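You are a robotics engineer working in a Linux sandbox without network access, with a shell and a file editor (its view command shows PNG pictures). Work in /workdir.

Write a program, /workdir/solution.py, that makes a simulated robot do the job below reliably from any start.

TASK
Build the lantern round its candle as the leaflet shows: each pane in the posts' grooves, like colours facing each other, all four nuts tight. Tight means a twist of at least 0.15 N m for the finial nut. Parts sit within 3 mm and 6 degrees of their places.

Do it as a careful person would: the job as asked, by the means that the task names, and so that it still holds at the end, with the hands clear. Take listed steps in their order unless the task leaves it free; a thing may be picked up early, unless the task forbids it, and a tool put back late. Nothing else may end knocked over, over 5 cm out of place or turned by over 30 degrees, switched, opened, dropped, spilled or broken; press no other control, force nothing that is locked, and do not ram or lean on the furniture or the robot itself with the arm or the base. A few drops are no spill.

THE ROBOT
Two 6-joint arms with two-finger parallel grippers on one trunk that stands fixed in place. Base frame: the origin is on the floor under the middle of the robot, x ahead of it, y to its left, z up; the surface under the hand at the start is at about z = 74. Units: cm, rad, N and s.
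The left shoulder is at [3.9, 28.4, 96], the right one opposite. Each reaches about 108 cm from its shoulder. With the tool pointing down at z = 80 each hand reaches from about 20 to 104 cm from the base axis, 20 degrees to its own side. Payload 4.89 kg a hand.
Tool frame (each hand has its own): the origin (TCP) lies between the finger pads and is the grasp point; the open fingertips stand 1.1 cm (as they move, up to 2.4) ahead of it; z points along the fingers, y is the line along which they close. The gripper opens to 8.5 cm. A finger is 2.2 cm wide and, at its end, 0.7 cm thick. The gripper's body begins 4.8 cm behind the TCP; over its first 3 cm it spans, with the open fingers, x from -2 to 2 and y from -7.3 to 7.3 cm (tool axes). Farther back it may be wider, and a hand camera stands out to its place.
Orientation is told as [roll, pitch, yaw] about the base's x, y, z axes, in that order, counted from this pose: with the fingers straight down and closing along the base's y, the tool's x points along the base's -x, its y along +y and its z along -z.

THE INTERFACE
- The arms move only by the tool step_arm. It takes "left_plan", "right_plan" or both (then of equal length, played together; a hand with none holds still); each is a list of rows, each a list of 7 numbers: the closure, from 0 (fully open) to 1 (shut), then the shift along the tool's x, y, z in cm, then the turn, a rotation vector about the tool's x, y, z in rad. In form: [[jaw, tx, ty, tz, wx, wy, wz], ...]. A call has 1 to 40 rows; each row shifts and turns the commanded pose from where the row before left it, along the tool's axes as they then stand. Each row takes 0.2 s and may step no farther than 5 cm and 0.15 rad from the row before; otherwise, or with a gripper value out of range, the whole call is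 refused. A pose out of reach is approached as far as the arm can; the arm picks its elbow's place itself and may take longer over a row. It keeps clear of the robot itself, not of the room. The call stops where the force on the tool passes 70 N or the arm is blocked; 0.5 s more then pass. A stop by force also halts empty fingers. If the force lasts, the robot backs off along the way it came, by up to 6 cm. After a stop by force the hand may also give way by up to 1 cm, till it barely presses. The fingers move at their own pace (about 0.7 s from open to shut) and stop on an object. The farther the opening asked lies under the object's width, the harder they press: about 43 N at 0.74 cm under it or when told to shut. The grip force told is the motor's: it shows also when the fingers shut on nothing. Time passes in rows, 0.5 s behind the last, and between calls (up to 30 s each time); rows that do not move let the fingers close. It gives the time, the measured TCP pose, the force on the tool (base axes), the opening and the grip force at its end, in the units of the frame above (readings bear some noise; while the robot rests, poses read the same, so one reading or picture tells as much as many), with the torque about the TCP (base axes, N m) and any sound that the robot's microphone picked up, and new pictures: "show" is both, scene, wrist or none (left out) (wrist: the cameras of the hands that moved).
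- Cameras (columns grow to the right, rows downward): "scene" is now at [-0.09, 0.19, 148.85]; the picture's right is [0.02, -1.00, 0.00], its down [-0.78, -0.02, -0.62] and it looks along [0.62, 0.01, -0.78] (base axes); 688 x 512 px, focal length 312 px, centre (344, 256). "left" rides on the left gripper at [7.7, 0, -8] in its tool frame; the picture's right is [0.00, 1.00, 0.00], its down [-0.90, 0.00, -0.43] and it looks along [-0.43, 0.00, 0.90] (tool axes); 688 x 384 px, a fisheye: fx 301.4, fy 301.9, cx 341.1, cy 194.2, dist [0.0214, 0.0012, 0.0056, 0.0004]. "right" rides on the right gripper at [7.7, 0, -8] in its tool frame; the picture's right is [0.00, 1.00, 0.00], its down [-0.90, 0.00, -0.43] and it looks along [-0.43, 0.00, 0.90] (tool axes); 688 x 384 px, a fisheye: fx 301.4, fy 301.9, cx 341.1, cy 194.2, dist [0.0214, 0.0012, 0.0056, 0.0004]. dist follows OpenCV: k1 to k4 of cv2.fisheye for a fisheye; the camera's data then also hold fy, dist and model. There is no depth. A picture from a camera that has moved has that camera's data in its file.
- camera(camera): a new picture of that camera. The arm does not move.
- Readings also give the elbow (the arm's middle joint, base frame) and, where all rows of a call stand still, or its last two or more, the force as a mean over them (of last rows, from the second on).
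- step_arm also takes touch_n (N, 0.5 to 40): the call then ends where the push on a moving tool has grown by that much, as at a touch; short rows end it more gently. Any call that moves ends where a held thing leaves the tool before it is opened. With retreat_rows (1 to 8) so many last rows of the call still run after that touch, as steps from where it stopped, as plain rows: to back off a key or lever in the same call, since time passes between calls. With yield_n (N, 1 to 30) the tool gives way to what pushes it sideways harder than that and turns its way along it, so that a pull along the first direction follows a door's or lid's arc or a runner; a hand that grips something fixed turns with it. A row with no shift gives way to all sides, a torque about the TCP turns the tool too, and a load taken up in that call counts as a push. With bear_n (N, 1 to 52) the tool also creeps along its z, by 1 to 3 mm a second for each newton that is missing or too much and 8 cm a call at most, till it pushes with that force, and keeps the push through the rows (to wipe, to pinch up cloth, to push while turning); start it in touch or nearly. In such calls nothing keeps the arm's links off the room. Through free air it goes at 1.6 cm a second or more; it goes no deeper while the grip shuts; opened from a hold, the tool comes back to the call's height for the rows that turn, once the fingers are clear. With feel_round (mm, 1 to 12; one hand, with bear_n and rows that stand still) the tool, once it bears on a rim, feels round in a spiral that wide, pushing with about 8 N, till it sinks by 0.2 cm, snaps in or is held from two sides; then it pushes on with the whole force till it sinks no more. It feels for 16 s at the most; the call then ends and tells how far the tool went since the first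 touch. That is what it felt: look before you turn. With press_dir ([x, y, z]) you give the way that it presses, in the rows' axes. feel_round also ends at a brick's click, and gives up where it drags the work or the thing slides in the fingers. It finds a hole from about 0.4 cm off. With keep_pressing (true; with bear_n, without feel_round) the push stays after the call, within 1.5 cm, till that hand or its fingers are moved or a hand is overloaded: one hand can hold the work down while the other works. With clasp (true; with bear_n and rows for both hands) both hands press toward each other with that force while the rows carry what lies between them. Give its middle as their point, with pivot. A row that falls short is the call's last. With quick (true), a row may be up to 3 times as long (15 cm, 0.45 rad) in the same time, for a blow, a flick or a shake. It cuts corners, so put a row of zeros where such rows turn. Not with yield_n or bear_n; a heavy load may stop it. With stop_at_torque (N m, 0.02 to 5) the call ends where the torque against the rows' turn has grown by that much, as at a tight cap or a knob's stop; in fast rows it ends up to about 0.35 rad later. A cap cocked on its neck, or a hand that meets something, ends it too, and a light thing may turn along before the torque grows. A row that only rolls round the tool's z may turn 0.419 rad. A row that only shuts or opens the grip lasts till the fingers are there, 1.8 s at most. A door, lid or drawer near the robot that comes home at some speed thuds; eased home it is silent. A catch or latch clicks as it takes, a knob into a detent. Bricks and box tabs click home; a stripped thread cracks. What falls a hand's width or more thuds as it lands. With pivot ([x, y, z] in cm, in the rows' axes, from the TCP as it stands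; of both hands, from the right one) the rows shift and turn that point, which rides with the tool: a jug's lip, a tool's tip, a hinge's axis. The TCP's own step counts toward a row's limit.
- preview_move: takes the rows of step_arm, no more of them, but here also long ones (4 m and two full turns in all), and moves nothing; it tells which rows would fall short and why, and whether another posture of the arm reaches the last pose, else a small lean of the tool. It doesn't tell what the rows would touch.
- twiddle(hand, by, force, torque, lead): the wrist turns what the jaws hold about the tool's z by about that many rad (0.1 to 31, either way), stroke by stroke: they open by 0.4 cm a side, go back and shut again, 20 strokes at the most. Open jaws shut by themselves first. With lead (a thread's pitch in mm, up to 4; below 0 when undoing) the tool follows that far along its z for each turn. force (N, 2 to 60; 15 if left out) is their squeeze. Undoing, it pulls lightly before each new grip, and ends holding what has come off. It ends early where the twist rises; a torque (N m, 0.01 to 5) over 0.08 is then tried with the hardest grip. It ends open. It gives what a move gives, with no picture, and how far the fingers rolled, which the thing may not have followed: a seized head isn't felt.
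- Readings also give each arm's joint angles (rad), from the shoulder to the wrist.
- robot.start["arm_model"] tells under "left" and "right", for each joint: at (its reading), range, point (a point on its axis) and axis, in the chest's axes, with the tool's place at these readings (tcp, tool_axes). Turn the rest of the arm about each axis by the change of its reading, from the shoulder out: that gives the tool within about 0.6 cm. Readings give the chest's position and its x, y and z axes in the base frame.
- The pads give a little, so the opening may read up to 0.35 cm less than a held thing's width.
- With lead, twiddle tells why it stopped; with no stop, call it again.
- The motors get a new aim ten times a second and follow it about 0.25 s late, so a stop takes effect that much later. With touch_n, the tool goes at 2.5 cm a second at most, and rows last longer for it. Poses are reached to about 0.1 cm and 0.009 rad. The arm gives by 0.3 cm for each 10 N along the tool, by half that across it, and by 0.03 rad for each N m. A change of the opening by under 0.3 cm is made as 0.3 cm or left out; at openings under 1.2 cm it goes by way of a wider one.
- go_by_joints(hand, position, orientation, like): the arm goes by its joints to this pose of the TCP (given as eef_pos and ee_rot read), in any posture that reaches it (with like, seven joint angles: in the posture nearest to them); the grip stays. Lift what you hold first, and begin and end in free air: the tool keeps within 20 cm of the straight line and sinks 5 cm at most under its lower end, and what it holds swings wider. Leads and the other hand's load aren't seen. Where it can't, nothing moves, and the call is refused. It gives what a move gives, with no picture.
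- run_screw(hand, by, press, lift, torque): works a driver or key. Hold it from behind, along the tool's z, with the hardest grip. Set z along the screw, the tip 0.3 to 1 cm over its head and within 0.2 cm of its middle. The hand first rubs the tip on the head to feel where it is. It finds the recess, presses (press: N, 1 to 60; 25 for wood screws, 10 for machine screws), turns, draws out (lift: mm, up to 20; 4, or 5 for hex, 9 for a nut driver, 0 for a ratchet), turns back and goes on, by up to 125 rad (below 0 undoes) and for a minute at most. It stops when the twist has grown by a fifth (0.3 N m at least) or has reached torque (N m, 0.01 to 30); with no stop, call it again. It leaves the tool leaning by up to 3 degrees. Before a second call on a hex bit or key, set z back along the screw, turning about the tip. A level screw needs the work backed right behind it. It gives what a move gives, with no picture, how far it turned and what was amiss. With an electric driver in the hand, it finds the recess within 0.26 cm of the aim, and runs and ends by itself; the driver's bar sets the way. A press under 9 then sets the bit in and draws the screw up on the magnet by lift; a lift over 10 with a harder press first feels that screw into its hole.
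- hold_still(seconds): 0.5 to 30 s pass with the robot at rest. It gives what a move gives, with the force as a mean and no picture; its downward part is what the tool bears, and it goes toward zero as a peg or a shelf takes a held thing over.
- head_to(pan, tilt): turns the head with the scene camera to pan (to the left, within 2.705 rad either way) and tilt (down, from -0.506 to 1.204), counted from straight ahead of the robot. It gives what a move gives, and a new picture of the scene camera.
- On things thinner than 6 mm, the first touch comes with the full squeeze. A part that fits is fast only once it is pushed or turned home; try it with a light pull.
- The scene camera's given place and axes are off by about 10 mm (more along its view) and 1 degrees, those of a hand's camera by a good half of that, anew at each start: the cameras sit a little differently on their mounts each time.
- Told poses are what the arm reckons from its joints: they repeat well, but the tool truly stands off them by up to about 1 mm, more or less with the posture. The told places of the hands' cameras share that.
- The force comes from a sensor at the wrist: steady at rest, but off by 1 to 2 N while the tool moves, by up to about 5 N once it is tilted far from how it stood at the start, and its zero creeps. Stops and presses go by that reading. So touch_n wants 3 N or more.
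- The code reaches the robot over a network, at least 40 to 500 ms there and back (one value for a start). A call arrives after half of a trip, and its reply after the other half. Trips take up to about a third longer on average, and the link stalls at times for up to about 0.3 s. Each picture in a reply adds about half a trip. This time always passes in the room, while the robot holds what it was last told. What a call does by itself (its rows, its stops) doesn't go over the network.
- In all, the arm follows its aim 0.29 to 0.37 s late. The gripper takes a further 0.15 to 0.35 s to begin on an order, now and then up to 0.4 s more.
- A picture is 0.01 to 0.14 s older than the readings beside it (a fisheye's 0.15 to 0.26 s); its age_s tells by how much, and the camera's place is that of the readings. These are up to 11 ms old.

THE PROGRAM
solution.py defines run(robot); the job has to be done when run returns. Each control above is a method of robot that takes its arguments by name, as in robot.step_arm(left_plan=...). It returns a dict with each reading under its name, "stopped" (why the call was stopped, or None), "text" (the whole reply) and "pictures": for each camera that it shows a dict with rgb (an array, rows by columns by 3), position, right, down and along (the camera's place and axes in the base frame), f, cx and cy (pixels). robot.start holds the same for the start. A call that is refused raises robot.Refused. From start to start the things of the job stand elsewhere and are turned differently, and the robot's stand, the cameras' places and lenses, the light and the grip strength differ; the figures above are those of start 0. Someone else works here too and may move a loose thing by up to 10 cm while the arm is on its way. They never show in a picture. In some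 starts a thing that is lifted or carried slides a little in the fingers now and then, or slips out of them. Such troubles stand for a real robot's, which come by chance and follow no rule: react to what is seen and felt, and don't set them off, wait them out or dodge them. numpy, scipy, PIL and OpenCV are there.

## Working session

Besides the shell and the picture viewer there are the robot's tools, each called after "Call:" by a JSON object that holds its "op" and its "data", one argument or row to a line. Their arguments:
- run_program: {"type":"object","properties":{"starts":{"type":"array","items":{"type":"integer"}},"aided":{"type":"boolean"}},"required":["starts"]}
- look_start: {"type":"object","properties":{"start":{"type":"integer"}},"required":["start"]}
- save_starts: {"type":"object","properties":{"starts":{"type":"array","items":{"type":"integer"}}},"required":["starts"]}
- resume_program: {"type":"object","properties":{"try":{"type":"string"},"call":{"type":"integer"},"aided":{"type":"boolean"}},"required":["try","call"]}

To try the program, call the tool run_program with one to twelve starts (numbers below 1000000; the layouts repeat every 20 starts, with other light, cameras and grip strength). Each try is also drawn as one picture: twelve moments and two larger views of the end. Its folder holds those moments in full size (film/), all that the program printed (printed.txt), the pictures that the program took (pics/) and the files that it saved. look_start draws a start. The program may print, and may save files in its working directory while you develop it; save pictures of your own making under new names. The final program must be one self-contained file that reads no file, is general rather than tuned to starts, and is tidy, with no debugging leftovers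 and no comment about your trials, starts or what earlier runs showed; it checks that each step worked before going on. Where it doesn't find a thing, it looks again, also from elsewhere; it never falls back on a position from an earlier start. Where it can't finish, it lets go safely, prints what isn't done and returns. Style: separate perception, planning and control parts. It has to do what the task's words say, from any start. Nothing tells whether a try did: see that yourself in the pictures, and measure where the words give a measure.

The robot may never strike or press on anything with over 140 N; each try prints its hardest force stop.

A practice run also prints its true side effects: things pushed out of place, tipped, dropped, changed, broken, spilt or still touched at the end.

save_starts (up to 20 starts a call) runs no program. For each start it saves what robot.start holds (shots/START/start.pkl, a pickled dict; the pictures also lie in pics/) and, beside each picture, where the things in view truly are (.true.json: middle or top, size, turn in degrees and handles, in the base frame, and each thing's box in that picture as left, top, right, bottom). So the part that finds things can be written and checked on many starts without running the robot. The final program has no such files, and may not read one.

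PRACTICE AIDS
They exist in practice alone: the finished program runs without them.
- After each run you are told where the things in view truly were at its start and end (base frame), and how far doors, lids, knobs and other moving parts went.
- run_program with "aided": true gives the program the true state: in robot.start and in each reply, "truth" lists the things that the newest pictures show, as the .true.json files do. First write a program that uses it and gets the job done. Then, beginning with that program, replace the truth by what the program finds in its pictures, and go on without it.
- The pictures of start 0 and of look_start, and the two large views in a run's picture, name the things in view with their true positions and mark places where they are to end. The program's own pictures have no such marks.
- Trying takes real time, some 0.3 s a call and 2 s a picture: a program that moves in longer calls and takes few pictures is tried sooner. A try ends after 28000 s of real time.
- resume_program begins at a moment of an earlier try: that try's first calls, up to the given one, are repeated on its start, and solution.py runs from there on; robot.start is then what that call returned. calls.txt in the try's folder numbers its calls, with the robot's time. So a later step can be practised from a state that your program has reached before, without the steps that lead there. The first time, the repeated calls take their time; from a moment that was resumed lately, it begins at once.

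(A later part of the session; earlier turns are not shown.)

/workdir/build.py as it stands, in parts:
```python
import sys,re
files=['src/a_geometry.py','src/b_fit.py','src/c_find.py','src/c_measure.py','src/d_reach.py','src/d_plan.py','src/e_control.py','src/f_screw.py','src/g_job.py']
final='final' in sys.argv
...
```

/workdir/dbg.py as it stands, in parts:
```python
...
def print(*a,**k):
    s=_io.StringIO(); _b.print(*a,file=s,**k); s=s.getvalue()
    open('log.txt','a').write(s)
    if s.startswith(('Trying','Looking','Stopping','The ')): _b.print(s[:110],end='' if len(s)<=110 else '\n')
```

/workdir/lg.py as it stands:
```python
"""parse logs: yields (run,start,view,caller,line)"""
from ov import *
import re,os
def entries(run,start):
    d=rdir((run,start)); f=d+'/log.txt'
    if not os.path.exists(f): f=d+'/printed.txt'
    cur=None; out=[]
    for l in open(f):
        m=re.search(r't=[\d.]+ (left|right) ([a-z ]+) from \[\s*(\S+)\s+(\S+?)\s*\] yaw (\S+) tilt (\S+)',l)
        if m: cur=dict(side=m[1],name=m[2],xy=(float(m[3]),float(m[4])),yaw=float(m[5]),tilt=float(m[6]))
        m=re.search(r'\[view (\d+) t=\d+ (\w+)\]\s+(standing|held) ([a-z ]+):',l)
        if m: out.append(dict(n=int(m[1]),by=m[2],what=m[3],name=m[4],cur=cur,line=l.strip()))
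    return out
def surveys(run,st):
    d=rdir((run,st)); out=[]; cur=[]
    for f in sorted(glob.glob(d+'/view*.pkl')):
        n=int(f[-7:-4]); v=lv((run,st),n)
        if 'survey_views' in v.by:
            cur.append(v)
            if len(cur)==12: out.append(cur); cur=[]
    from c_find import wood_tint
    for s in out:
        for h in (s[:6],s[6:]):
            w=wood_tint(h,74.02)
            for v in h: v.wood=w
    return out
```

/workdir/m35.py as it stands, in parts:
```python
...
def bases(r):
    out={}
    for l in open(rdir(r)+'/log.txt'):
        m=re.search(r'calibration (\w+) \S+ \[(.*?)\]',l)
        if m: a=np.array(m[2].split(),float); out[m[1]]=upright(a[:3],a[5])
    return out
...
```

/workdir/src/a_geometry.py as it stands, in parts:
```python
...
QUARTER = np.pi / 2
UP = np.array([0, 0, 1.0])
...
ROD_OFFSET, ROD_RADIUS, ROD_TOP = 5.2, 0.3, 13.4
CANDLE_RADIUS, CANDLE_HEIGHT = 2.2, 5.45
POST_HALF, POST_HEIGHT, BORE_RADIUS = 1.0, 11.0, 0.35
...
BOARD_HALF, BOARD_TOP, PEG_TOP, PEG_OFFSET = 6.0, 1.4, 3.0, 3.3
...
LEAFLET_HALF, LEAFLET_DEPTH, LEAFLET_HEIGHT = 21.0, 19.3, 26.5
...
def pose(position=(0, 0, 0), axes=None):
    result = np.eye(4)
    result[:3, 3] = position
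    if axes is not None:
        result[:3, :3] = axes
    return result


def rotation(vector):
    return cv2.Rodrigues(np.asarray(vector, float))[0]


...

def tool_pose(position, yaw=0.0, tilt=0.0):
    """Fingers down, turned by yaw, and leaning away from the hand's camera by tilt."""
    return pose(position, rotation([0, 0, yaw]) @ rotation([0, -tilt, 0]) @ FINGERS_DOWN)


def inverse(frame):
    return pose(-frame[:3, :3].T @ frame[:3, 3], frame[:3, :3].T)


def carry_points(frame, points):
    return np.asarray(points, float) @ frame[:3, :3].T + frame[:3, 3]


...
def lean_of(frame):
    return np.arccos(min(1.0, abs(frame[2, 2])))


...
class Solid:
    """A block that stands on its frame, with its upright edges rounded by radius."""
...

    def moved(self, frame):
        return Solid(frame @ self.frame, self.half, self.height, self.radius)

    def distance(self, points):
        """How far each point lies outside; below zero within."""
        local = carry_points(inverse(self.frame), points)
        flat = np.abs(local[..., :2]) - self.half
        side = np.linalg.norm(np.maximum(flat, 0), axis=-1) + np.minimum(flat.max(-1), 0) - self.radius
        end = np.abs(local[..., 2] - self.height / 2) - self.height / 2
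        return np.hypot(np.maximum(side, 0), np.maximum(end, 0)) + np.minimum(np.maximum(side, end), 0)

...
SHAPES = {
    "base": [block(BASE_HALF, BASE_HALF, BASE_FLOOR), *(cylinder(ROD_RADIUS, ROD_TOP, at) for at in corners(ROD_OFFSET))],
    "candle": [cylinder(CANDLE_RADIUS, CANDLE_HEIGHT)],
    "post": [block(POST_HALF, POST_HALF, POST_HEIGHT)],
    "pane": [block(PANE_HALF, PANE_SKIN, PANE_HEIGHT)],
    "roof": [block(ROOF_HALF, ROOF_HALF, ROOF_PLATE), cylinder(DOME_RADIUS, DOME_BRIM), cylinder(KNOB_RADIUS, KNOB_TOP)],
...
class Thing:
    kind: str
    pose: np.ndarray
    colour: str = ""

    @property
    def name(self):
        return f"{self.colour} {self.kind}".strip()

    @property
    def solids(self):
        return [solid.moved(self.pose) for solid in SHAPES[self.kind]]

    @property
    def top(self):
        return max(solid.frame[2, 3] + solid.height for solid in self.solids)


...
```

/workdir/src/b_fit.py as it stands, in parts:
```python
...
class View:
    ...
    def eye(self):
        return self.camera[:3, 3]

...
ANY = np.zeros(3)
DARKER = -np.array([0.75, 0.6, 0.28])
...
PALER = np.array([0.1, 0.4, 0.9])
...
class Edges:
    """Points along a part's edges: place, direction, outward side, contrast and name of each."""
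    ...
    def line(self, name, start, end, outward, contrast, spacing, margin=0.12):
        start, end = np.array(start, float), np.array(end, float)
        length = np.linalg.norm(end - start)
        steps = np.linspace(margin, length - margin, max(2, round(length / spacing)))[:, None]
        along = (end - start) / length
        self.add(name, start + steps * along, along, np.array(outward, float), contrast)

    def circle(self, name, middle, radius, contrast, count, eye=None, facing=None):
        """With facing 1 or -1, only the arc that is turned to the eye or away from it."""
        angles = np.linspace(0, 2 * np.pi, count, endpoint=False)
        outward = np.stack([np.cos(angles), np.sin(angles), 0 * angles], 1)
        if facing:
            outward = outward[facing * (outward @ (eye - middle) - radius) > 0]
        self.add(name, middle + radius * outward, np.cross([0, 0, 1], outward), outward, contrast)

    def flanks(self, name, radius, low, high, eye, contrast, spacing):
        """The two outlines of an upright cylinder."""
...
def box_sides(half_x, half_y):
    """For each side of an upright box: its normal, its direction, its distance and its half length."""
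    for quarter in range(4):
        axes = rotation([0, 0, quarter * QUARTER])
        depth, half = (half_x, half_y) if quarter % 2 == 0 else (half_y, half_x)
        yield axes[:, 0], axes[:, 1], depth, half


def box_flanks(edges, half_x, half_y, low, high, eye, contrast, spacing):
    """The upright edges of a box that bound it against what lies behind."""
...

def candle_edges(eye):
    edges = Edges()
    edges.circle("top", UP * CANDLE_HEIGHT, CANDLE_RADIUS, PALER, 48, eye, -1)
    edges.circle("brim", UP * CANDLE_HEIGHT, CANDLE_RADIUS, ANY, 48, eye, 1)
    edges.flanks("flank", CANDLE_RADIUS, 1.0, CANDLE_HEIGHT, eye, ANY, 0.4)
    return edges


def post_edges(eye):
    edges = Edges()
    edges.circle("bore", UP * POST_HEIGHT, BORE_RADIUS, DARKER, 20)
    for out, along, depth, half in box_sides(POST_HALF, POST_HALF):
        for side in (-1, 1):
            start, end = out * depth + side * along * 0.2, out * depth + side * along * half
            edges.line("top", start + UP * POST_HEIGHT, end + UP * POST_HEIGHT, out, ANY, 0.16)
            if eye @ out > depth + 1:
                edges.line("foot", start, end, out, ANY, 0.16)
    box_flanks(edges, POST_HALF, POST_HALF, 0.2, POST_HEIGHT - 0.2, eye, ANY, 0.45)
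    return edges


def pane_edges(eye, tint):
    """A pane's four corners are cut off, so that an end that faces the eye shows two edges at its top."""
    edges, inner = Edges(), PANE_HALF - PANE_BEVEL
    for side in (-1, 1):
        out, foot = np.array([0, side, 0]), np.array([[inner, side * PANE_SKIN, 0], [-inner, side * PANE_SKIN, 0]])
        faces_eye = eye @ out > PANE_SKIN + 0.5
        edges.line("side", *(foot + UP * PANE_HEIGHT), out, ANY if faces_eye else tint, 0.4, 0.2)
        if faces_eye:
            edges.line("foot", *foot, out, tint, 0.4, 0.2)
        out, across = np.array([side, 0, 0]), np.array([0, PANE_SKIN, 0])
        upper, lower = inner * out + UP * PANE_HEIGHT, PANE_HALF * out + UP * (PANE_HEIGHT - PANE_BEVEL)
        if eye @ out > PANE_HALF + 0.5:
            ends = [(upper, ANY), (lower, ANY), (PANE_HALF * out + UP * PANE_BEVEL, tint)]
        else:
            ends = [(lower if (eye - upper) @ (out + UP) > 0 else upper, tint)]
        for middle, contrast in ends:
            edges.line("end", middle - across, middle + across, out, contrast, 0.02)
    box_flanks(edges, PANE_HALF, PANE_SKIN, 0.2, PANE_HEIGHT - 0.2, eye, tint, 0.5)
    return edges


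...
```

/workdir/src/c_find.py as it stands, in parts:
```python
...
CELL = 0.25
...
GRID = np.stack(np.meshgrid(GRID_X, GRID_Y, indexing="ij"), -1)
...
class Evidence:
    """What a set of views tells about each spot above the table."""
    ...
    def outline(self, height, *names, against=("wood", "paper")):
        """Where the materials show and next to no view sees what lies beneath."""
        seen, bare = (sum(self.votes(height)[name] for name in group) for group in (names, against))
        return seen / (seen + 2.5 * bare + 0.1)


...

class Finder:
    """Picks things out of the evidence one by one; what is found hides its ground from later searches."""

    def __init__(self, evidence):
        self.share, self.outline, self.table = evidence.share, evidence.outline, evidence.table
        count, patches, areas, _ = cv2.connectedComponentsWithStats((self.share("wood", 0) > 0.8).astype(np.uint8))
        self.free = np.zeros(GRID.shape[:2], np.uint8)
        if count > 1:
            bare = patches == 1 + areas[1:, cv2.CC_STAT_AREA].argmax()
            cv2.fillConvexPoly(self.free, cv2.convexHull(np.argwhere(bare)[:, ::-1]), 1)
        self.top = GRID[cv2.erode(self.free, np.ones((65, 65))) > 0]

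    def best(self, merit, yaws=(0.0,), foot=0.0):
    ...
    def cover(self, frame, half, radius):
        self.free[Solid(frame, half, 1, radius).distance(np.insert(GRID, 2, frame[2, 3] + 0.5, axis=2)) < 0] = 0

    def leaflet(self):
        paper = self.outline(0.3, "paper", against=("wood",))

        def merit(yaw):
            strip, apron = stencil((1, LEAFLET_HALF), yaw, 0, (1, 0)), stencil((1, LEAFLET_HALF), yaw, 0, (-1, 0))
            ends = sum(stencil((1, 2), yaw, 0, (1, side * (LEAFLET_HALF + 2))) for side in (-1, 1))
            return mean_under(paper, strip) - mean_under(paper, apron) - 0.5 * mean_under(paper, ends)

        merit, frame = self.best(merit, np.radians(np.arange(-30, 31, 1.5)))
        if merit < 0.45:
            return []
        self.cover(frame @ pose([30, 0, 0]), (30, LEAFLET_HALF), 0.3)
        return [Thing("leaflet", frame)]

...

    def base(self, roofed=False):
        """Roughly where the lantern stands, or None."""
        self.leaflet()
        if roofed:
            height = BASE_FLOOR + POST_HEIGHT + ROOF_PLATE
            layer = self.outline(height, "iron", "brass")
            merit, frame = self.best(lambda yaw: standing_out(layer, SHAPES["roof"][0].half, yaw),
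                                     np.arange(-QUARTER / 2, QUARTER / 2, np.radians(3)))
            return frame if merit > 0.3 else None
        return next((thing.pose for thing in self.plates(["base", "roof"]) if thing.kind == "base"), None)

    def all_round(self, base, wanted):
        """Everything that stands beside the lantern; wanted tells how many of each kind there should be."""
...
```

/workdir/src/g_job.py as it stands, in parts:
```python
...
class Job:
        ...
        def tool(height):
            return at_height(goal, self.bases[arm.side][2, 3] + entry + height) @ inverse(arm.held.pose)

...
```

```bash
cd /workdir && python3 - <<'E'
def sub(p,a,b):
    s=open(p).read(); assert s.count(a)==1,(p,a,s.count(a)); open(p,'w').write(s.replace(a,b))
G='src/a_geometry.py'
sub(G,'CANDLE_RADIUS, CANDLE_HEIGHT = 2.2, 5.45','CANDLE_RADIUS, CANDLE_BRIM, CANDLE_HEIGHT = 2.2, 2.15, 5.45')
sub(G,'''def tool_pose(''','''def lying(position, yaw, slope=0.0):
    """A toppled part's frame: its y is level, and its z points toward yaw and rises by slope."""
    return pose(position, rotation([0, 0, yaw]) @ rotation([0, QUARTER - slope, 0]))


def tool_pose(''')
sub(G,'''    def moved(self, frame):''','''    @property
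    def top(self):
        rises = self.frame[2]
        return (rises[3] + max(0, self.height * rises[2])
                + np.abs(rises[:2]) @ self.half + self.radius * np.hypot(*rises[:2]))

    def moved(self, frame):''')
sub(G,'''        return max(solid.frame[2, 3] + solid.height for solid in self.solids)
''','''        return max(solid.top for solid in self.solids)

    @property
    def toppled(self):
        return lean_of(self.pose) > 0.15
''')
B='src/b_fit.py'
s=open(B).read()
a=s.index('def candle_edges'); b=s.index('def pane_edges')
s=s[:a]+'''def candle_edges(eye):
    edges = Edges()
    edges.circle("top", UP * CANDLE_HEIGHT, CANDLE_BRIM, PALER, 48, eye, -1)
    edges.circle("brim", UP * CANDLE_HEIGHT, CANDLE_BRIM, ANY, 48, eye, 1)
    edges.flanks("flank", CANDLE_RADIUS, 1.0, CANDLE_HEIGHT, eye, ANY, 0.4)
    return edges


def toppled_candle_edges(eye):
    edges = Edges()
    for height, way in ((CANDLE_HEIGHT, 1), (0, -1)):
        edges.circle("brim", UP * height, CANDLE_BRIM, ANY, 48, eye, None if (eye[2] - height) * way > 5 else 1)
    edges.flanks("flank", CANDLE_RADIUS, 0, CANDLE_HEIGHT, eye, ANY, 0.3)
    return edges


def post_edges(eye):
    edges = Edges()
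    for height, way in ((POST_HEIGHT, 1), (0, -1)):
        end_shows = (eye[2] - height) * way > 2
        if end_shows:
            edges.circle("bore", UP * height, BORE_RADIUS, DARKER, 20)
        for (out, along, depth, half), side in product(box_sides(POST_HALF, POST_HALF), (-1, 1)):
            if end_shows or eye @ out > depth + 1:
                middle = out * depth + UP * height
                edges.line("rim", middle + side * along * 0.2, middle + side * along * half, out, ANY, 0.16)
    box_flanks(edges, POST_HALF, POST_HALF, 0.2, POST_HEIGHT - 0.2, eye, ANY, 0.45)
    return edges


'''+s[b:]
open(B,'w').write(s)
F='src/c_find.py'
sub(F,'''    def base(self, roofed=False):''','''    def toppled(self, kind, material, slopes, lookalikes):
        """Roughly where a post or candle lies or leans, or None. Over the lookalikes it can't be told."""
        shape, heights = SHAPES[kind][0], np.arange(1, 11, 1.3)
        radius = shape.half[0] + shape.radius
        volume = np.array([self.outline(height, material, against=("wood", "paper", "timber")) for height in heights])
        for thing in lookalikes:
            volume[:, ground_of(thing.pose, SHAPES[thing.kind][0].half, 0.7)] = 0.4
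        volume = np.pad(volume * self.table_area, ((0, 0), (60, 60), (60, 60)))
        feet = 2 * np.argwhere(cv2.dilate(volume[0], np.ones((5, 5)))[::2, ::2] > 0.39)
        axis = np.outer(np.linspace(0.5, shape.height - 0.5, 8), UP)
        probes = np.concatenate([axis, axis + [0, radius + 0.8, 0], axis - [0, radius + 0.8, 0],
                                 np.outer([-0.8, shape.height + 0.8], UP)])
        weights = np.repeat([1 / 8, -1 / 24, -1 / 6], [8, 16, 2])
        best, found = 0.4, None
        for yaw, slope, lift in product(np.radians(np.arange(0, 360, 6)), slopes, (0, BOARD_TOP)) if len(feet) else ():
            points = carry_points(lying((radius + lift) * UP, yaw, slope), probes)
            rows, columns = (feet[:, None] + np.round(points[:, :2] / CELL).astype(int)).transpose(2, 0, 1)
            merits = volume[np.abs(points[:, 2:] - heights).argmin(1), rows, columns] @ weights - 0.1 * slope - 0.02 * lift
            if merits.max() > best:
                foot = GRID[0, 0] + (feet[merits.argmax()] - 60) * CELL
                best, found = merits.max(), Thing(kind, lying([*foot, self.table + radius + lift], yaw, slope))
        print("toppled", kind, len(feet), round(best, 2), found and found.pose[:3, 2:].T, end="; ") #DBG
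        return found

    def base(self, roofed=False):''')
sub(F,'''        self.free[Solid(frame, half, 1, radius).distance(np.insert(GRID, 2, frame[2, 3] + 0.5, axis=2)) < 0] = 0
''','''        self.free[ground_of(frame, half, radius)] = 0
''')
sub(F,'''class Finder:''','''def ground_of(frame, half, radius):
    """The cells of the grid that lie under a rounded rectangle."""
    return Solid(frame, half, 1, radius).distance(np.insert(GRID, 2, frame[2, 3] + 0.5, axis=2)) < 0


class Finder:''')
sub(F,'''        self.top = GRID[cv2.erode(self.free, np.ones((65, 65))) > 0]
''','''        self.table_area = cv2.erode(self.free, np.ones((9, 9)))
        self.top = GRID[cv2.erode(self.free, np.ones((65, 65))) > 0]
''')
sub(F,'''        self.cover(frame @ pose([30, 0, 0]), (30, LEAFLET_HALF), 0.3)
''','''        behind = ground_of(frame @ pose([30, 0, 0]), (30, LEAFLET_HALF), 0.3)
        self.free[behind] = self.table_area[behind] = 0
''')
E
cat > m44.py <<'E'
from lg import *
from c_measure import *
from m35 import bases
import time
ims=[]
for r,k,kind,truth in (((21,12),1,'post',(64.9,30,57)),((21,16),1,'post',(43.6,35.8,0)),((21,19),3,'post',(52.5,15,94)),((21,2),1,'candle',(58.9,13.8,68)),((21,12),0,'post',None),((21,16),0,'candle',None),((20,11),1,'post',None)):
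    vs=surveys(*r)[k]; B=bases(r)['left']
    if k==0:
        later=surveys(*r)[-1]
        for v,w in zip(vs,later): v.camera=v.tool@inverse(w.tool)@w.camera
    t=time.time(); ev=Evidence(vs,B[2,3]); F=Finder(ev)
    things=F.all_round(B,Counter(post=1,candle=1,nut=4,roof=int(r[0]==21)))+[Thing('base',B)]
    t1=time.time()
    like=[t for t in things if t.kind in (('base','roof','post') if kind=='post' else ('candle',))]
    f=F.toppled(kind,'iron' if kind=='post' else 'wax',(0,.14,.28,.5,.75,1.0) if kind=='post' else (0,),like)
    print('\n==>',r,truth,f and carry_points(f.pose,UP*SHAPES[kind][0].height/2),round(t1-t,1),round(time.time()-t1,1))
E
python3 m44.py 2>&1 | grep "==>\|Error\|toppled\|line" | sed 's/.*toppled/toppled/' | cut -c1-200
```

```text
toppled post 2317 0.95 [[ 0.866 -0.5    0.   ]
==> (21, 12) (64.9, 30, 57) [65.263 29.75  74.934] 12.1 2.7
toppled post 2295 0.95 [[ 0.105  0.995  0.   ]
==> (21, 16) (43.6, 35.8, 0) [43.575 35.97  75.07 ] 12.2 2.6
toppled post 2482 0.98 [[ 0.995  0.105  0.   ]
==> (21, 19) (52.5, 15, 94) [52.47  15.075 74.99 ] 11.9 2.7
toppled candle 127 0.83 [[-0.914  0.407  0.   ]
==> (21, 2) (58.9, 13.8, 68) [59.011 14.108 77.667] 12.1 2.2
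toppled post 2418 0.4 None; 
==> (21, 12) None None 12.0 2.8
toppled candle 79 0.4 None; 
==> (21, 16) None None 12.3 2.3
toppled post 1120 0.5 [[  0.105   0.995   0.   ]
==> (20, 11) None [73.575 -5.03  75.06 ] 10.8 2.5
```

```bash
cd /workdir; ls; wc -l src/*; cat build.py; cat dbg.py
```

```text
build.py
cal1.py
cal2.py
cal4.pkl
cal4b.pkl
col.py
dat.py
dbg.py
exp1.py
exp10.py
exp11.py
exp12.py
exp13.py
exp2.py
exp3.py
exp4.py
exp5.py
exp6.py
exp7.py
exp8.py
exp9.py
exphead.py
explib.py
lg.py
m1.py
m10.py
m11.py
m12.py
m13.py
m14.py
m15.py
m16.py
m17.py
m18.py
m19.py
m2.py
m20.py
m21.py
m22.py
m23.py
m24.py
m25.py
m26.py
m27.py
m28.py
m29.py
m3.py
m30.py
m31.py
m32.py
m33.py
m34.py
m35.py
m36.py
m37.py
m38.py
m39.py
m4.py
m40.py
m41.py
m42.py
m43.py
m44.py
m5.py
m6.py
m7.py
m8.py
m8x.py
m9.py
mount4.pkl
old
ov.py
pc.py
pics
runs
shots
solution.py
src
start0
t.out
t.py
t1.py
t2.py
t_twist.py
tmp.pkl
truthtab.py
v
vw.py
  242 src/a_geometry.py
  308 src/b_fit.py
  256 src/c_find.py
  122 src/c_measure.py
  147 src/d_plan.py
   75 src/d_reach.py
  129 src/e_control.py
   77 src/f_screw.py
  472 src/g_job.py
 1828 total
import sys,re
files=['src/a_geometry.py','src/b_fit.py','src/c_find.py','src/c_measure.py','src/d_reach.py','src/d_plan.py','src/e_control.py','src/f_screw.py','src/g_job.py']
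final='final' in sys.argv
if not final: files+=['dbg.py']+sys.argv[1:]
out=[]
for f in files:
    s=open(f).read()
    s=re.sub(r'^from [a-z]_\w+ import \*\n','',s,flags=re.M)
    if final: s=re.sub(r'^.*#DBG\n?','',s,flags=re.M)
    out.append(s.strip('\n'))
open('/workdir/solution.py','w').write('\n\n\n'.join(out)+'\n')
import pickle as _pk, inspect as _in
np.set_printoptions(precision=3,suppress=True,linewidth=170)
_look=Arm.look; _N=[0]
def _look2(self):
    v=_look(self)
    d=dict(v.__dict__); d['rgb']=v.rgb.astype(np.uint8); d['side']=self.side; d['by']=[f.function for f in _in.stack()[1:5]]; d['t']=self.reading['time_s']; d['held']=self.held and (self.held.kind,self.held.pose.copy(),self.held.colour)
    _pk.dump(d,open('view%03d.pkl'%_N[0],'wb'))
    if 'survey_views' not in d['by'] and 'get_bearings' not in d['by']: print('   [view %d t=%.0f %s]'%(_N[0],d['t'],d['by'][d['by'][0]=='view_from']),end='')
    _N[0]+=1
    return v
Arm.look=_look2
import builtins as _b, io as _io
def print(*a,**k):
    s=_io.StringIO(); _b.print(*a,file=s,**k); s=s.getvalue()
    open('log.txt','a').write(s)
    if s.startswith(('Trying','Looking','Stopping','The ')): _b.print(s[:110],end='' if len(s)<=110 else '\n')
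```

```bash
cd /workdir; cat src/a_geometry.py src/b_fit.py
```

```text
"""Builds the leaded lantern: candle, posts, panes, roof and nuts, in the leaflet's order.

Units are cm, rad and N. A pose is a 4 x 4 matrix. A part's own frame has its
origin in the middle of its foot, with z up.
"""
from collections import Counter
from dataclasses import dataclass
from functools import cache
from itertools import product

import cv2
import numpy as np
from scipy.ndimage import gaussian_filter1d
from scipy.spatial.transform import Rotation

# =============================================================================
# The kit, the hand and geometry helpers
# =============================================================================

QUARTER = np.pi / 2
UP = np.array([0, 0, 1.0])

BASE_HALF, BASE_FLOOR, BASE_RIM = 6.9, 1.2, 1.1
RING_INNER, RING_OUTER, RING_TOP = 2.32, 2.61, 1.85
ROD_OFFSET, ROD_RADIUS, ROD_TOP = 5.2, 0.3, 13.4
CANDLE_RADIUS, CANDLE_BRIM, CANDLE_HEIGHT = 2.2, 2.15, 5.45
POST_HALF, POST_HEIGHT, BORE_RADIUS = 1.0, 11.0, 0.35
GROOVE_PLAY = 0.11
PANE_HALF, PANE_SKIN, PANE_HEIGHT, PANE_BEVEL = 4.5, 0.15, 10.8, 0.2
ROOF_HALF, ROOF_PLATE, ROOF_HOLE = 6.6, 0.3, 0.4
DOME_RADIUS, DOME_BRIM = 3.55, 1.1
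KNOB_RADIUS, KNOB_BRIM, KNOB_TOP = 1.8, 4.0, 4.2
NUT_RADIUS, NUT_COLLAR, NUT_HEIGHT = 1.3, 1.3, 2.2
BOARD_HALF, BOARD_TOP, PEG_TOP, PEG_OFFSET = 6.0, 1.4, 3.0, 3.3
RACK_HALF, RACK_FLOOR, RACK_TOP, RACK_SLOTS = (5.0, 8.0), 0.8, 3.4, (-6, -2, 2, 6)
LEAFLET_HALF, LEAFLET_DEPTH, LEAFLET_HEIGHT = 21.0, 19.3, 26.5

FULL_OPENING = 8.5
FINGERS_DOWN = np.diag([-1.0, 1.0, -1.0])


def pose(position=(0, 0, 0), axes=None):
    result = np.eye(4)
    result[:3, 3] = position
    if axes is not None:
        result[:3, :3] = axes
    return result


def rotation(vector):
    return cv2.Rodrigues(np.asarray(vector, float))[0]


def rotation_vector(axes):
    return Rotation.from_matrix(axes[:3, :3]).as_rotvec()


def upright(position, yaw=0.0):
    return pose(position, rotation([0, 0, yaw]))


def lying(position, yaw, slope=0.0):
    """A toppled part's frame: its y is level, and its z points toward yaw and rises by slope."""
    return pose(position, rotation([0, 0, yaw]) @ rotation([0, QUARTER - slope, 0]))


def tool_pose(position, yaw=0.0, tilt=0.0):
    """Fingers down, turned by yaw, and leaning away from the hand's camera by tilt."""
    return pose(position, rotation([0, 0, yaw]) @ rotation([0, -tilt, 0]) @ FINGERS_DOWN)


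def inverse(frame):
    return pose(-frame[:3, :3].T @ frame[:3, 3], frame[:3, :3].T)


def carry_points(frame, points):
    return np.asarray(points, float) @ frame[:3, :3].T + frame[:3, 3]


def shifted(frame, offset):
    return pose(frame[:3, 3] + offset, frame[:3, :3])


def raised(frame, height):
    return shifted(frame, [0, 0, height])


def at_height(frame, z):
    return raised(frame, z - frame[2, 3])


def nudged(frame, step):
    """The frame shifted by step[:3] and turned by step[3:], both in its own axes."""
    return frame @ pose(step[:3], rotation(step[3:]))


def yaw_of(frame):
    """The turn about the vertical, read from the y axis so that it also suits a leaning tool."""
    return np.arctan2(-frame[0, 1], frame[1, 1])


def lean_of(frame):
    return np.arccos(min(1.0, abs(frame[2, 2])))


def wrapped(angle, period=2 * np.pi):
    return (angle + period / 2) % period - period / 2


def gap(first, second):
    """The distance between two frames, seen from above."""
    return float(np.hypot(*(first[:2, 3] - second[:2, 3])))


def corner_shift(first, second):
    """How far the farthest of the rods' places shifts between two frames."""
    rods = corners(ROD_OFFSET)
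    return float(np.linalg.norm(carry_points(first, rods) - carry_points(second, rods), axis=1).max())


@dataclass
class Solid:
    """A block that stands on its frame, with its upright edges rounded by radius."""
    frame: np.ndarray
    half: tuple
    height: float
    radius: float = 0.0

    @property
    def top(self):
        rises = self.frame[2]
        return (rises[3] + max(0, self.height * rises[2])
                + np.abs(rises[:2]) @ self.half + self.radius * np.hypot(*rises[:2]))

    def moved(self, frame):
        return Solid(frame @ self.frame, self.half, self.height, self.radius)

    def distance(self, points):
        """How far each point lies outside; below zero within."""
        local = carry_points(inverse(self.frame), points)
        flat = np.abs(local[..., :2]) - self.half
        side = np.linalg.norm(np.maximum(flat, 0), axis=-1) + np.minimum(flat.max(-1), 0) - self.radius
        end = np.abs(local[..., 2] - self.height / 2) - self.height / 2
        return np.hypot(np.maximum(side, 0), np.maximum(end, 0)) + np.minimum(np.maximum(side, end), 0)

    def hides(self, eye, points):
        """Which points lie behind the solid, seen from the eye."""
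        back, half = inverse(self.frame @ pose([0, 0, self.height / 2])), np.add(self.half, 0.9 * self.radius)
        return crosses_box(carry_points(back, eye), carry_points(back, points), np.append(half, self.height / 2))

    def skin(self, spacing=0.7):
        """Points all over the surface."""
        spans = [(-half - self.radius, half + self.radius) for half in self.half] + [(0, self.height)]
        axes = [np.linspace(low, high, int(np.ceil((high - low) / spacing)) + 1) for low, high in spans]
        points = np.stack(np.meshgrid(*axes, indexing="ij"), -1)
        outer = np.ones(points.shape[:3], bool)
        outer[1:-1, 1:-1, 1:-1] = False
        points = points[outer]
        core = np.clip(points[:, :2], np.negative(self.half), self.half)
        out = points[:, :2] - core
        points[:, :2] = core + out * np.minimum(1, self.radius / (np.linalg.norm(out, axis=1, keepdims=True) + 1e-9))
        return carry_points(self.frame, points)


def crosses_box(start, ends, half):
    """Whether each line from start to an end passes through the box of these half sizes round the origin."""
    way = ends - start
    way = np.where(np.abs(way) < 1e-9, 1e-9, way)
    first, second = (-half - start) / way, (half - start) / way
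    enter, leave = np.minimum(first, second).max(-1), np.maximum(first, second).min(-1)
    return (enter < leave) & (enter < 1) & (leave > 0)


def block(half_x, half_y, height, foot=(0, 0, 0)):
    return Solid(pose(foot), (half_x, half_y), height)


def cylinder(radius, height, foot=(0, 0, 0)):
    return Solid(pose(foot), (0, 0), height, radius)


def corners(offset):
    return [(x * offset, y * offset, 0) for x, y in ((1, 1), (-1, 1), (-1, -1), (1, -1))]


SHAPES = {
    "base": [block(BASE_HALF, BASE_HALF, BASE_FLOOR), *(cylinder(ROD_RADIUS, ROD_TOP, at) for at in corners(ROD_OFFSET))],
    "candle": [cylinder(CANDLE_RADIUS, CANDLE_HEIGHT)],
    "post": [block(POST_HALF, POST_HALF, POST_HEIGHT)],
    "pane": [block(PANE_HALF, PANE_SKIN, PANE_HEIGHT)],
    "roof": [block(ROOF_HALF, ROOF_HALF, ROOF_PLATE), cylinder(DOME_RADIUS, DOME_BRIM), cylinder(KNOB_RADIUS, KNOB_TOP)],
    "nut": [cylinder(NUT_RADIUS, NUT_HEIGHT)],
    "board": [block(BOARD_HALF, BOARD_HALF, BOARD_TOP), *(cylinder(ROD_RADIUS, PEG_TOP, at) for at in corners(PEG_OFFSET))],
    "rack": [block(*RACK_HALF, RACK_TOP)],
    "leaflet": [block(3, LEAFLET_HALF, np.hypot(LEAFLET_DEPTH, LEAFLET_HEIGHT), (3, 0, 0))
                .moved(pose(axes=rotation([0, np.arctan2(LEAFLET_DEPTH, LEAFLET_HEIGHT), 0])))],
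}


@dataclass(eq=False)
class Thing:
    kind: str
    pose: np.ndarray
    colour: str = ""

    @property
    def name(self):
        return f"{self.colour} {self.kind}".strip()

    @property
    def solids(self):
        return [solid.moved(self.pose) for solid in SHAPES[self.kind]]

    @property
    def top(self):
        return max(solid.top for solid in self.solids)

    @property
    def toppled(self):
        return lean_of(self.pose) > 0.15


def fingertip(opening):
    """How far the fingertips stand ahead of the TCP."""
    return 1.1 + 5.4 * (np.sqrt(1 - ((opening / 2 - 0.5) / 5.715) ** 2) - 0.755)


def hand_boxes(opening):
    """The gripper as (middle, half sizes) boxes in the tool frame."""
    tip, half = fingertip(opening), opening / 2
    boxes = [((0, 0, -6.3), (2.0, 7.3 - 0.15 * (FULL_OPENING - opening), 1.5))]
    for side in (-1, 1):
        boxes.append(((0, side * (half + 0.4), tip - 1.0), (1.1, 0.4, 1.0)))
        boxes.append(((0, side * (half + 0.7), tip - 3.0), (1.15, 0.7, 1.0)))
        boxes.append(((0, side * (half + 1.9), (tip - 8.6) / 2), (1.9, 1.6, (tip + 1.0) / 2)))
    return [(np.array(middle, float), np.array(size)) for middle, size in boxes]


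_PITCH = np.radians(25.5)
NOMINAL_MOUNT = pose([7.7, 0, -8], np.array([[0, 1, 0],
                                             [-np.cos(_PITCH), 0, -np.sin(_PITCH)],
                                             [-np.sin(_PITCH), 0, np.cos(_PITCH)]]).T)
from a_geometry import *
# =============================================================================
# Perception: cameras and the fitting of edge models
# =============================================================================

IMAGE_CIRCLE = 330


class View:
    """A picture of a hand's fisheye camera, with the poses of tool and camera."""

    def __init__(self, picture, tcp, mount, opening):
        self.rgb = picture["rgb"].astype(np.float32)
        self.focal = np.array([picture["f"], picture["fy"]])
        self.centre = np.array([picture["cx"], picture["cy"]])
        self.dist = picture["dist"]
        left, _, right = np.linalg.svd(np.column_stack([picture[k] for k in ("right", "down", "along")]))
        self.tool = pose(tcp, left @ right @ NOMINAL_MOUNT[:3, :3].T)
        self.camera = self.tool @ mount
        self.opening = opening
        self.load = []              # solids in the hand that block the view
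        self.wood = None            # the table's tint in this camera

    @property
    def eye(self):
        return self.camera[:3, 3]

    def _bend(self, angle):
        return 1 + sum(k * angle ** (2 * n + 2) for n, k in enumerate(self.dist))

    def pixels(self, local):
        """Where points, given in the camera's frame, show in the picture."""
        radius = np.maximum(np.hypot(local[..., 0], local[..., 1]), 1e-9)
        angle = np.minimum(np.arctan2(radius, local[..., 2]), 1.6)
        return local[..., :2] * (angle * self._bend(angle) / radius)[..., None] * self.focal + self.centre

    def project(self, points):
        return self.pixels(carry_points(inverse(self.camera), points))

    def rays(self, pixels):
        flat = (np.asarray(pixels, float) - self.centre) / self.focal
        bent = angle = np.maximum(np.linalg.norm(flat, axis=-1), 1e-9)
        for _ in range(6):
            angle = bent / self._bend(np.minimum(angle, 1.4))
        local = np.concatenate([flat * (np.sin(angle) / bent)[..., None], np.cos(angle)[..., None]], -1)
        return local @ self.camera[:3, :3].T

    def sees(self, points):
        """Which points are in the picture and not behind the hand's own fingers or load."""
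        pixels, (rows, columns) = self.project(points), self.rgb.shape[:2]
        seen = ((pixels > 4) & (pixels < [columns - 4, rows - 4])).all(-1)
        seen &= np.linalg.norm(pixels - self.centre, axis=-1) < IMAGE_CIRCLE
        back = inverse(self.tool)
        eye, ends = carry_points(back, self.eye), carry_points(back, points)
        for middle, half in hand_boxes(self.opening):
            seen &= ~crosses_box(eye - middle, ends - middle, half + 0.06)
        for solid in self.load:
            seen &= ~solid.hides(self.eye, points)
        return seen

    def colours(self, pixels):
        return resample(self.rgb, pixels)


def resample(image, pixels):
    grid = np.asarray(pixels, np.float32).reshape(len(pixels), -1, 2)
    values = cv2.remap(image, grid, None, cv2.INTER_CUBIC, borderMode=cv2.BORDER_REPLICATE)
    return values.reshape(np.shape(pixels)[:-1] + image.shape[2:])


GAMMA = 2.2

# How an edge's inner side differs from its outer side, as a direction in RGB.
ANY = np.zeros(3)
DARKER = -np.array([0.75, 0.6, 0.28])
BRASSY = np.array([0.75, 0.55, -0.37])
LESS_BLUE = np.array([0.3, 0.0, -0.95])
YELLOW = np.array([0.35, 0.2, -0.91])
PALER = np.array([0.1, 0.4, 0.9])
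AMBER = np.array([0.7, 0.0, -0.7])
VIOLET = np.array([0.2, -0.8, 0.57])


class Edges:
    """Points along a part's edges: place, direction, outward side, contrast and name of each."""

    def __init__(self):
        self.rows, self.names = np.zeros((0, 4, 3)), np.zeros(0, "U8")

    def add(self, name, points, along, outward, contrast):
        self.rows = np.concatenate([self.rows, np.stack(np.broadcast_arrays(points, along, outward, contrast), 1)])
        self.names = np.concatenate([self.names, [name] * len(points)])

    def line(self, name, start, end, outward, contrast, spacing, margin=0.12):
        start, end = np.array(start, float), np.array(end, float)
        length = np.linalg.norm(end - start)
        steps = np.linspace(margin, length - margin, max(2, round(length / spacing)))[:, None]
        along = (end - start) / length
        self.add(name, start + steps * along, along, np.array(outward, float), contrast)

    def circle(self, name, middle, radius, contrast, count, eye=None, facing=None):
        """With facing 1 or -1, only the arc that is turned to the eye or away from it."""
        angles = np.linspace(0, 2 * np.pi, count, endpoint=False)
        outward = np.stack([np.cos(angles), np.sin(angles), 0 * angles], 1)
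        if facing:
            outward = outward[facing * (outward @ (eye - middle) - radius) > 0]
        self.add(name, middle + radius * outward, np.cross([0, 0, 1], outward), outward, contrast)

    def flanks(self, name, radius, low, high, eye, contrast, spacing):
        """The two outlines of an upright cylinder."""
        distance = np.hypot(*eye[:2])
        if distance > 1.5 * radius:
            for side in (-1, 1):
                angle = np.arctan2(eye[1], eye[0]) + side * np.arccos(radius / distance)
                out = np.array([np.cos(angle), np.sin(angle), 0])
                self.line(name, radius * out + [0, 0, low], radius * out + [0, 0, high], out, contrast, spacing)


def box_sides(half_x, half_y):
    """For each side of an upright box: its normal, its direction, its distance and its half length."""
    for quarter in range(4):
        axes = rotation([0, 0, quarter * QUARTER])
        depth, half = (half_x, half_y) if quarter % 2 == 0 else (half_y, half_x)
        yield axes[:, 0], axes[:, 1], depth, half


def box_flanks(edges, half_x, half_y, low, high, eye, contrast, spacing):
    """The upright edges of a box that bound it against what lies behind."""
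    for x in (-half_x, half_x):
        for y in (-half_y, half_y):
            if ((eye[0] - x) * x > 0) != ((eye[1] - y) * y > 0):
                out = np.cross([0, 0, 1], eye - [x, y, 0])
                out *= np.sign(out @ [x, y, 0]) / np.linalg.norm(out)
                edges.line("flank", [x, y, low], [x, y, high], out, contrast, spacing)


def base_edges(eye):
    edges = Edges()
    for out, along, depth, half in box_sides(BASE_HALF, BASE_HALF):
        if eye @ out < depth + 0.3:
            middle = out * depth + UP * BASE_RIM
            edges.line("plate", middle - along * half, middle + along * half, out, DARKER, 0.55, 0.6)
    edges.circle("ring", UP * RING_TOP, RING_OUTER, BRASSY, 48, eye, -1)
    edges.circle("ring", UP * RING_TOP, RING_INNER, -BRASSY, 48, eye, 1)
    return edges


def candle_edges(eye):
    edges = Edges()
    edges.circle("top", UP * CANDLE_HEIGHT, CANDLE_BRIM, PALER, 48, eye, -1)
    edges.circle("brim", UP * CANDLE_HEIGHT, CANDLE_BRIM, ANY, 48, eye, 1)
    edges.flanks("flank", CANDLE_RADIUS, 1.0, CANDLE_HEIGHT, eye, ANY, 0.4)
    return edges


def toppled_candle_edges(eye):
    edges = Edges()
    for height, way in ((CANDLE_HEIGHT, 1), (0, -1)):
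        edges.circle("brim", UP * height, CANDLE_BRIM, ANY, 48, eye, None if (eye[2] - height) * way > 5 else 1)
    edges.flanks("flank", CANDLE_RADIUS, 0, CANDLE_HEIGHT, eye, ANY, 0.3)
    return edges


def post_edges(eye):
    edges = Edges()
    for height, way in ((POST_HEIGHT, 1), (0, -1)):
        end_shows = (eye[2] - height) * way > 2
        if end_shows:
            edges.circle("bore", UP * height, BORE_RADIUS, DARKER, 20)
        for (out, along, depth, half), side in product(box_sides(POST_HALF, POST_HALF), (-1, 1)):
            if end_shows or eye @ out > depth + 1:
                middle = out * depth + UP * height
                edges.line("rim", middle + side * along * 0.2, middle + side * along * half, out, ANY, 0.16)
    box_flanks(edges, POST_HALF, POST_HALF, 0.2, POST_HEIGHT - 0.2, eye, ANY, 0.45)
    return edges


def pane_edges(eye, tint):
    """A pane's four corners are cut off, so that an end that faces the eye shows two edges at its top."""
    edges, inner = Edges(), PANE_HALF - PANE_BEVEL
    for side in (-1, 1):
        out, foot = np.array([0, side, 0]), np.array([[inner, side * PANE_SKIN, 0], [-inner, side * PANE_SKIN, 0]])
        faces_eye = eye @ out > PANE_SKIN + 0.5
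        edges.line("side", *(foot + UP * PANE_HEIGHT), out, ANY if faces_eye else tint, 0.4, 0.2)
        if faces_eye:
            edges.line("foot", *foot, out, tint, 0.4, 0.2)
        out, across = np.array([side, 0, 0]), np.array([0, PANE_SKIN, 0])
        upper, lower = inner * out + UP * PANE_HEIGHT, PANE_HALF * out + UP * (PANE_HEIGHT - PANE_BEVEL)
        if eye @ out > PANE_HALF + 0.5:
            ends = [(upper, ANY), (lower, ANY), (PANE_HALF * out + UP * PANE_BEVEL, tint)]
        else:
            ends = [(lower if (eye - upper) @ (out + UP) > 0 else upper, tint)]
        for middle, contrast in ends:
            edges.line("end", middle - across, middle + across, out, contrast, 0.02)
    box_flanks(edges, PANE_HALF, PANE_SKIN, 0.2, PANE_HEIGHT - 0.2, eye, tint, 0.5)
    return edges


def roof_edges(eye):
    edges = Edges()
    for out, along, depth, half in box_sides(ROOF_HALF, ROOF_HALF):
        middle = out * depth + UP * (ROOF_PLATE if eye @ out < depth else 0)
        edges.line("plate", middle - along * half, middle + along * half, out, DARKER, 0.45, 0.4)
    edges.circle("dome", UP * DOME_BRIM, DOME_RADIUS, -DARKER, 48, eye, 1)
    edges.circle("knob", UP * KNOB_BRIM, KNOB_RADIUS, BRASSY, 32, eye, -1)
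    return edges


def nut_edges(eye):
    edges = Edges()
    edges.circle("foot", UP * 0, NUT_RADIUS, LESS_BLUE, 60, eye, 1)
    edges.circle("collar", UP * NUT_COLLAR, NUT_RADIUS, YELLOW, 60, eye, -1)
    return edges


def find_steps(view, pixels, normals, contrasts, reach):
    """For each pixel, the offset along its normal to the nearest fitting step in colour, and its strength."""
    offsets = np.arange(-reach - 2, reach + 2.01, 0.25)
    sideways = normals[:, ::-1] * [-1, 1]
    grid = (pixels[:, None, None] + offsets[:, None, None] * normals[:, None, None]
            + np.array([-1.2, 0, 1.2])[:, None] * sideways[:, None, None])
    profiles = np.maximum(view.colours(grid).mean(2), 0) + 1
    if reach < 2:                                   # a lens blurs light, not pixel values
        level = profiles.mean(1, keepdims=True)
        profiles = level * (profiles / level) ** GAMMA / GAMMA
    fall = -4 * gaussian_filter1d(profiles, 2.8, axis=1, order=1, mode="nearest")
    slope = np.where(contrasts.any(1)[:, None], np.einsum("nsc,nc->ns", fall, contrasts),
                     np.linalg.norm(fall, axis=2))
    peaks = (slope >= np.roll(slope, 1, 1)) & (slope > np.roll(slope, -1, 1)) & (np.abs(offsets) <= reach)
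    merit = np.sqrt(np.maximum(slope, 0)) * peaks * np.exp(-0.5 * (offsets / (reach + 0.5)) ** 2)
    rows, best = np.arange(len(pixels)), np.clip(merit.argmax(1), 2, len(offsets) - 3)
    before, top, after = (slope[rows, best + step] for step in (-2, 0, 2))
    fine = np.clip(0.5 * (before - after) / np.minimum(before - 2 * top + after, -1e-6), -1, 1)
    return offsets[best] + 0.5 * fine, np.where(merit[rows, best] > 0, top, 0)


@dataclass
class Fit:
    """A fitted pose, and for each point that was in view its edge's name and whether it was met."""
    pose: np.ndarray
    mount_step: np.ndarray
    names: np.ndarray
    met: np.ndarray

    def share(self, *names):
        chosen = np.isin(self.names, names) if names else np.ones(len(self.met), bool)
        return float(self.met[chosen].mean()) if chosen.sum() >= 2 else 0.0


def match_edges(view, camera, place, model, reach, hidden):
    """Model points with the pixels at which their edges show, the edges' normals and their strength."""
    local = inverse(camera) @ place
    edges = model(inverse(local)[:3, 3])
    world = carry_points(place, edges.rows[:, 0])
    keep = view.sees(world)
    if hidden:
        keep &= ~hidden(view, world)
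    points, along, outward, contrasts = edges.rows[keep].transpose(1, 0, 2)
    if not len(points):
        return points, np.zeros((0, 2)), np.zeros((0, 2)), np.zeros(0), edges.names[keep]
    pixels, ahead, outside = (view.pixels(carry_points(local, points + 0.01 * way)) for way in (0, along, outward))
    normals = (ahead - pixels)[:, ::-1] * [-1, 1]
    normals *= np.where(((outside - pixels) * normals).sum(1) < 0, -1, 1)[:, None]
    normals /= np.linalg.norm(normals, axis=1, keepdims=True) + 1e-12
    offsets, strength = find_steps(view, pixels, normals, contrasts, reach)
    return points, pixels + offsets[:, None] * normals, normals, strength, edges.names[keep]


def fit_edges(views, model, start, spread, reaches=(6, 3, 1.5, 1.5), mount_spread=(0,) * 6, hidden=None,
              pivot=(0, 0, 0)):
    """Moves a model from its start pose until its edges lie on those in the views.

    spread tells how far each shift and turn about the pivot may be off (0 holds it);
    mount_spread does the same for the camera on its hand.
    """
    spread = np.array([*spread, *mount_spread], float)
    free, step = np.flatnonzero(spread), np.zeros(12)

    def poses(step):
        place = nudged(start @ pose(pivot), step[:6]) @ inverse(pose(pivot))
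        return place, [nudged(view.camera, step[6:]) for view in views]

    def misses(step):
        place, cameras = poses(step)
        return np.concatenate([
            ((view.pixels(carry_points(inverse(camera) @ place, points)) - pixels) * normals).sum(1)
            for view, camera, (points, pixels, normals, _, _) in zip(views, cameras, matches)])

    for reach in reaches:
        place, cameras = poses(step)
        matches = [match_edges(view, camera, place, model, reach, hidden) for view, camera in zip(views, cameras)]
        strength = np.concatenate([match[3] for match in matches])
        trust = np.clip((strength - 1.5) / 8, 0, 1) / 0.5 ** 2
        for softness in (0.6 * reach, 0.3 * reach, 0.25 * reach):
            miss = misses(step)
            slopes = np.stack([(misses(step + 1e-4 * np.eye(12)[n]) - miss) / 1e-4 for n in free], 1)
            weighted = slopes.T * trust / (1 + (miss / softness) ** 2)
            prior = 1 / spread[free] ** 2
            step[free] -= np.linalg.solve(weighted @ slopes + np.diag(prior), weighted @ miss + prior * step[free])
    met = (np.abs(misses(step)) < 1.3) & (strength > 2.5)
    return Fit(poses(step)[0], step[6:], np.concatenate([match[4] for match in matches]), met)


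def calibrate(views, base):
    """The base's pose and the camera's true mount, from one hand's views of the base."""
    fit = fit_edges(views, base_edges, base, (2, 2, 0.15, 0, 0, 0.1), (16, 10, 5, 2.5, 1.5, 1.5),
                    mount_spread=(0.6, 0.6, 0.6, 0.015, 0.015, 0.015))
    return fit, nudged(inverse(views[0].tool) @ views[0].camera, fit.mount_step)
```

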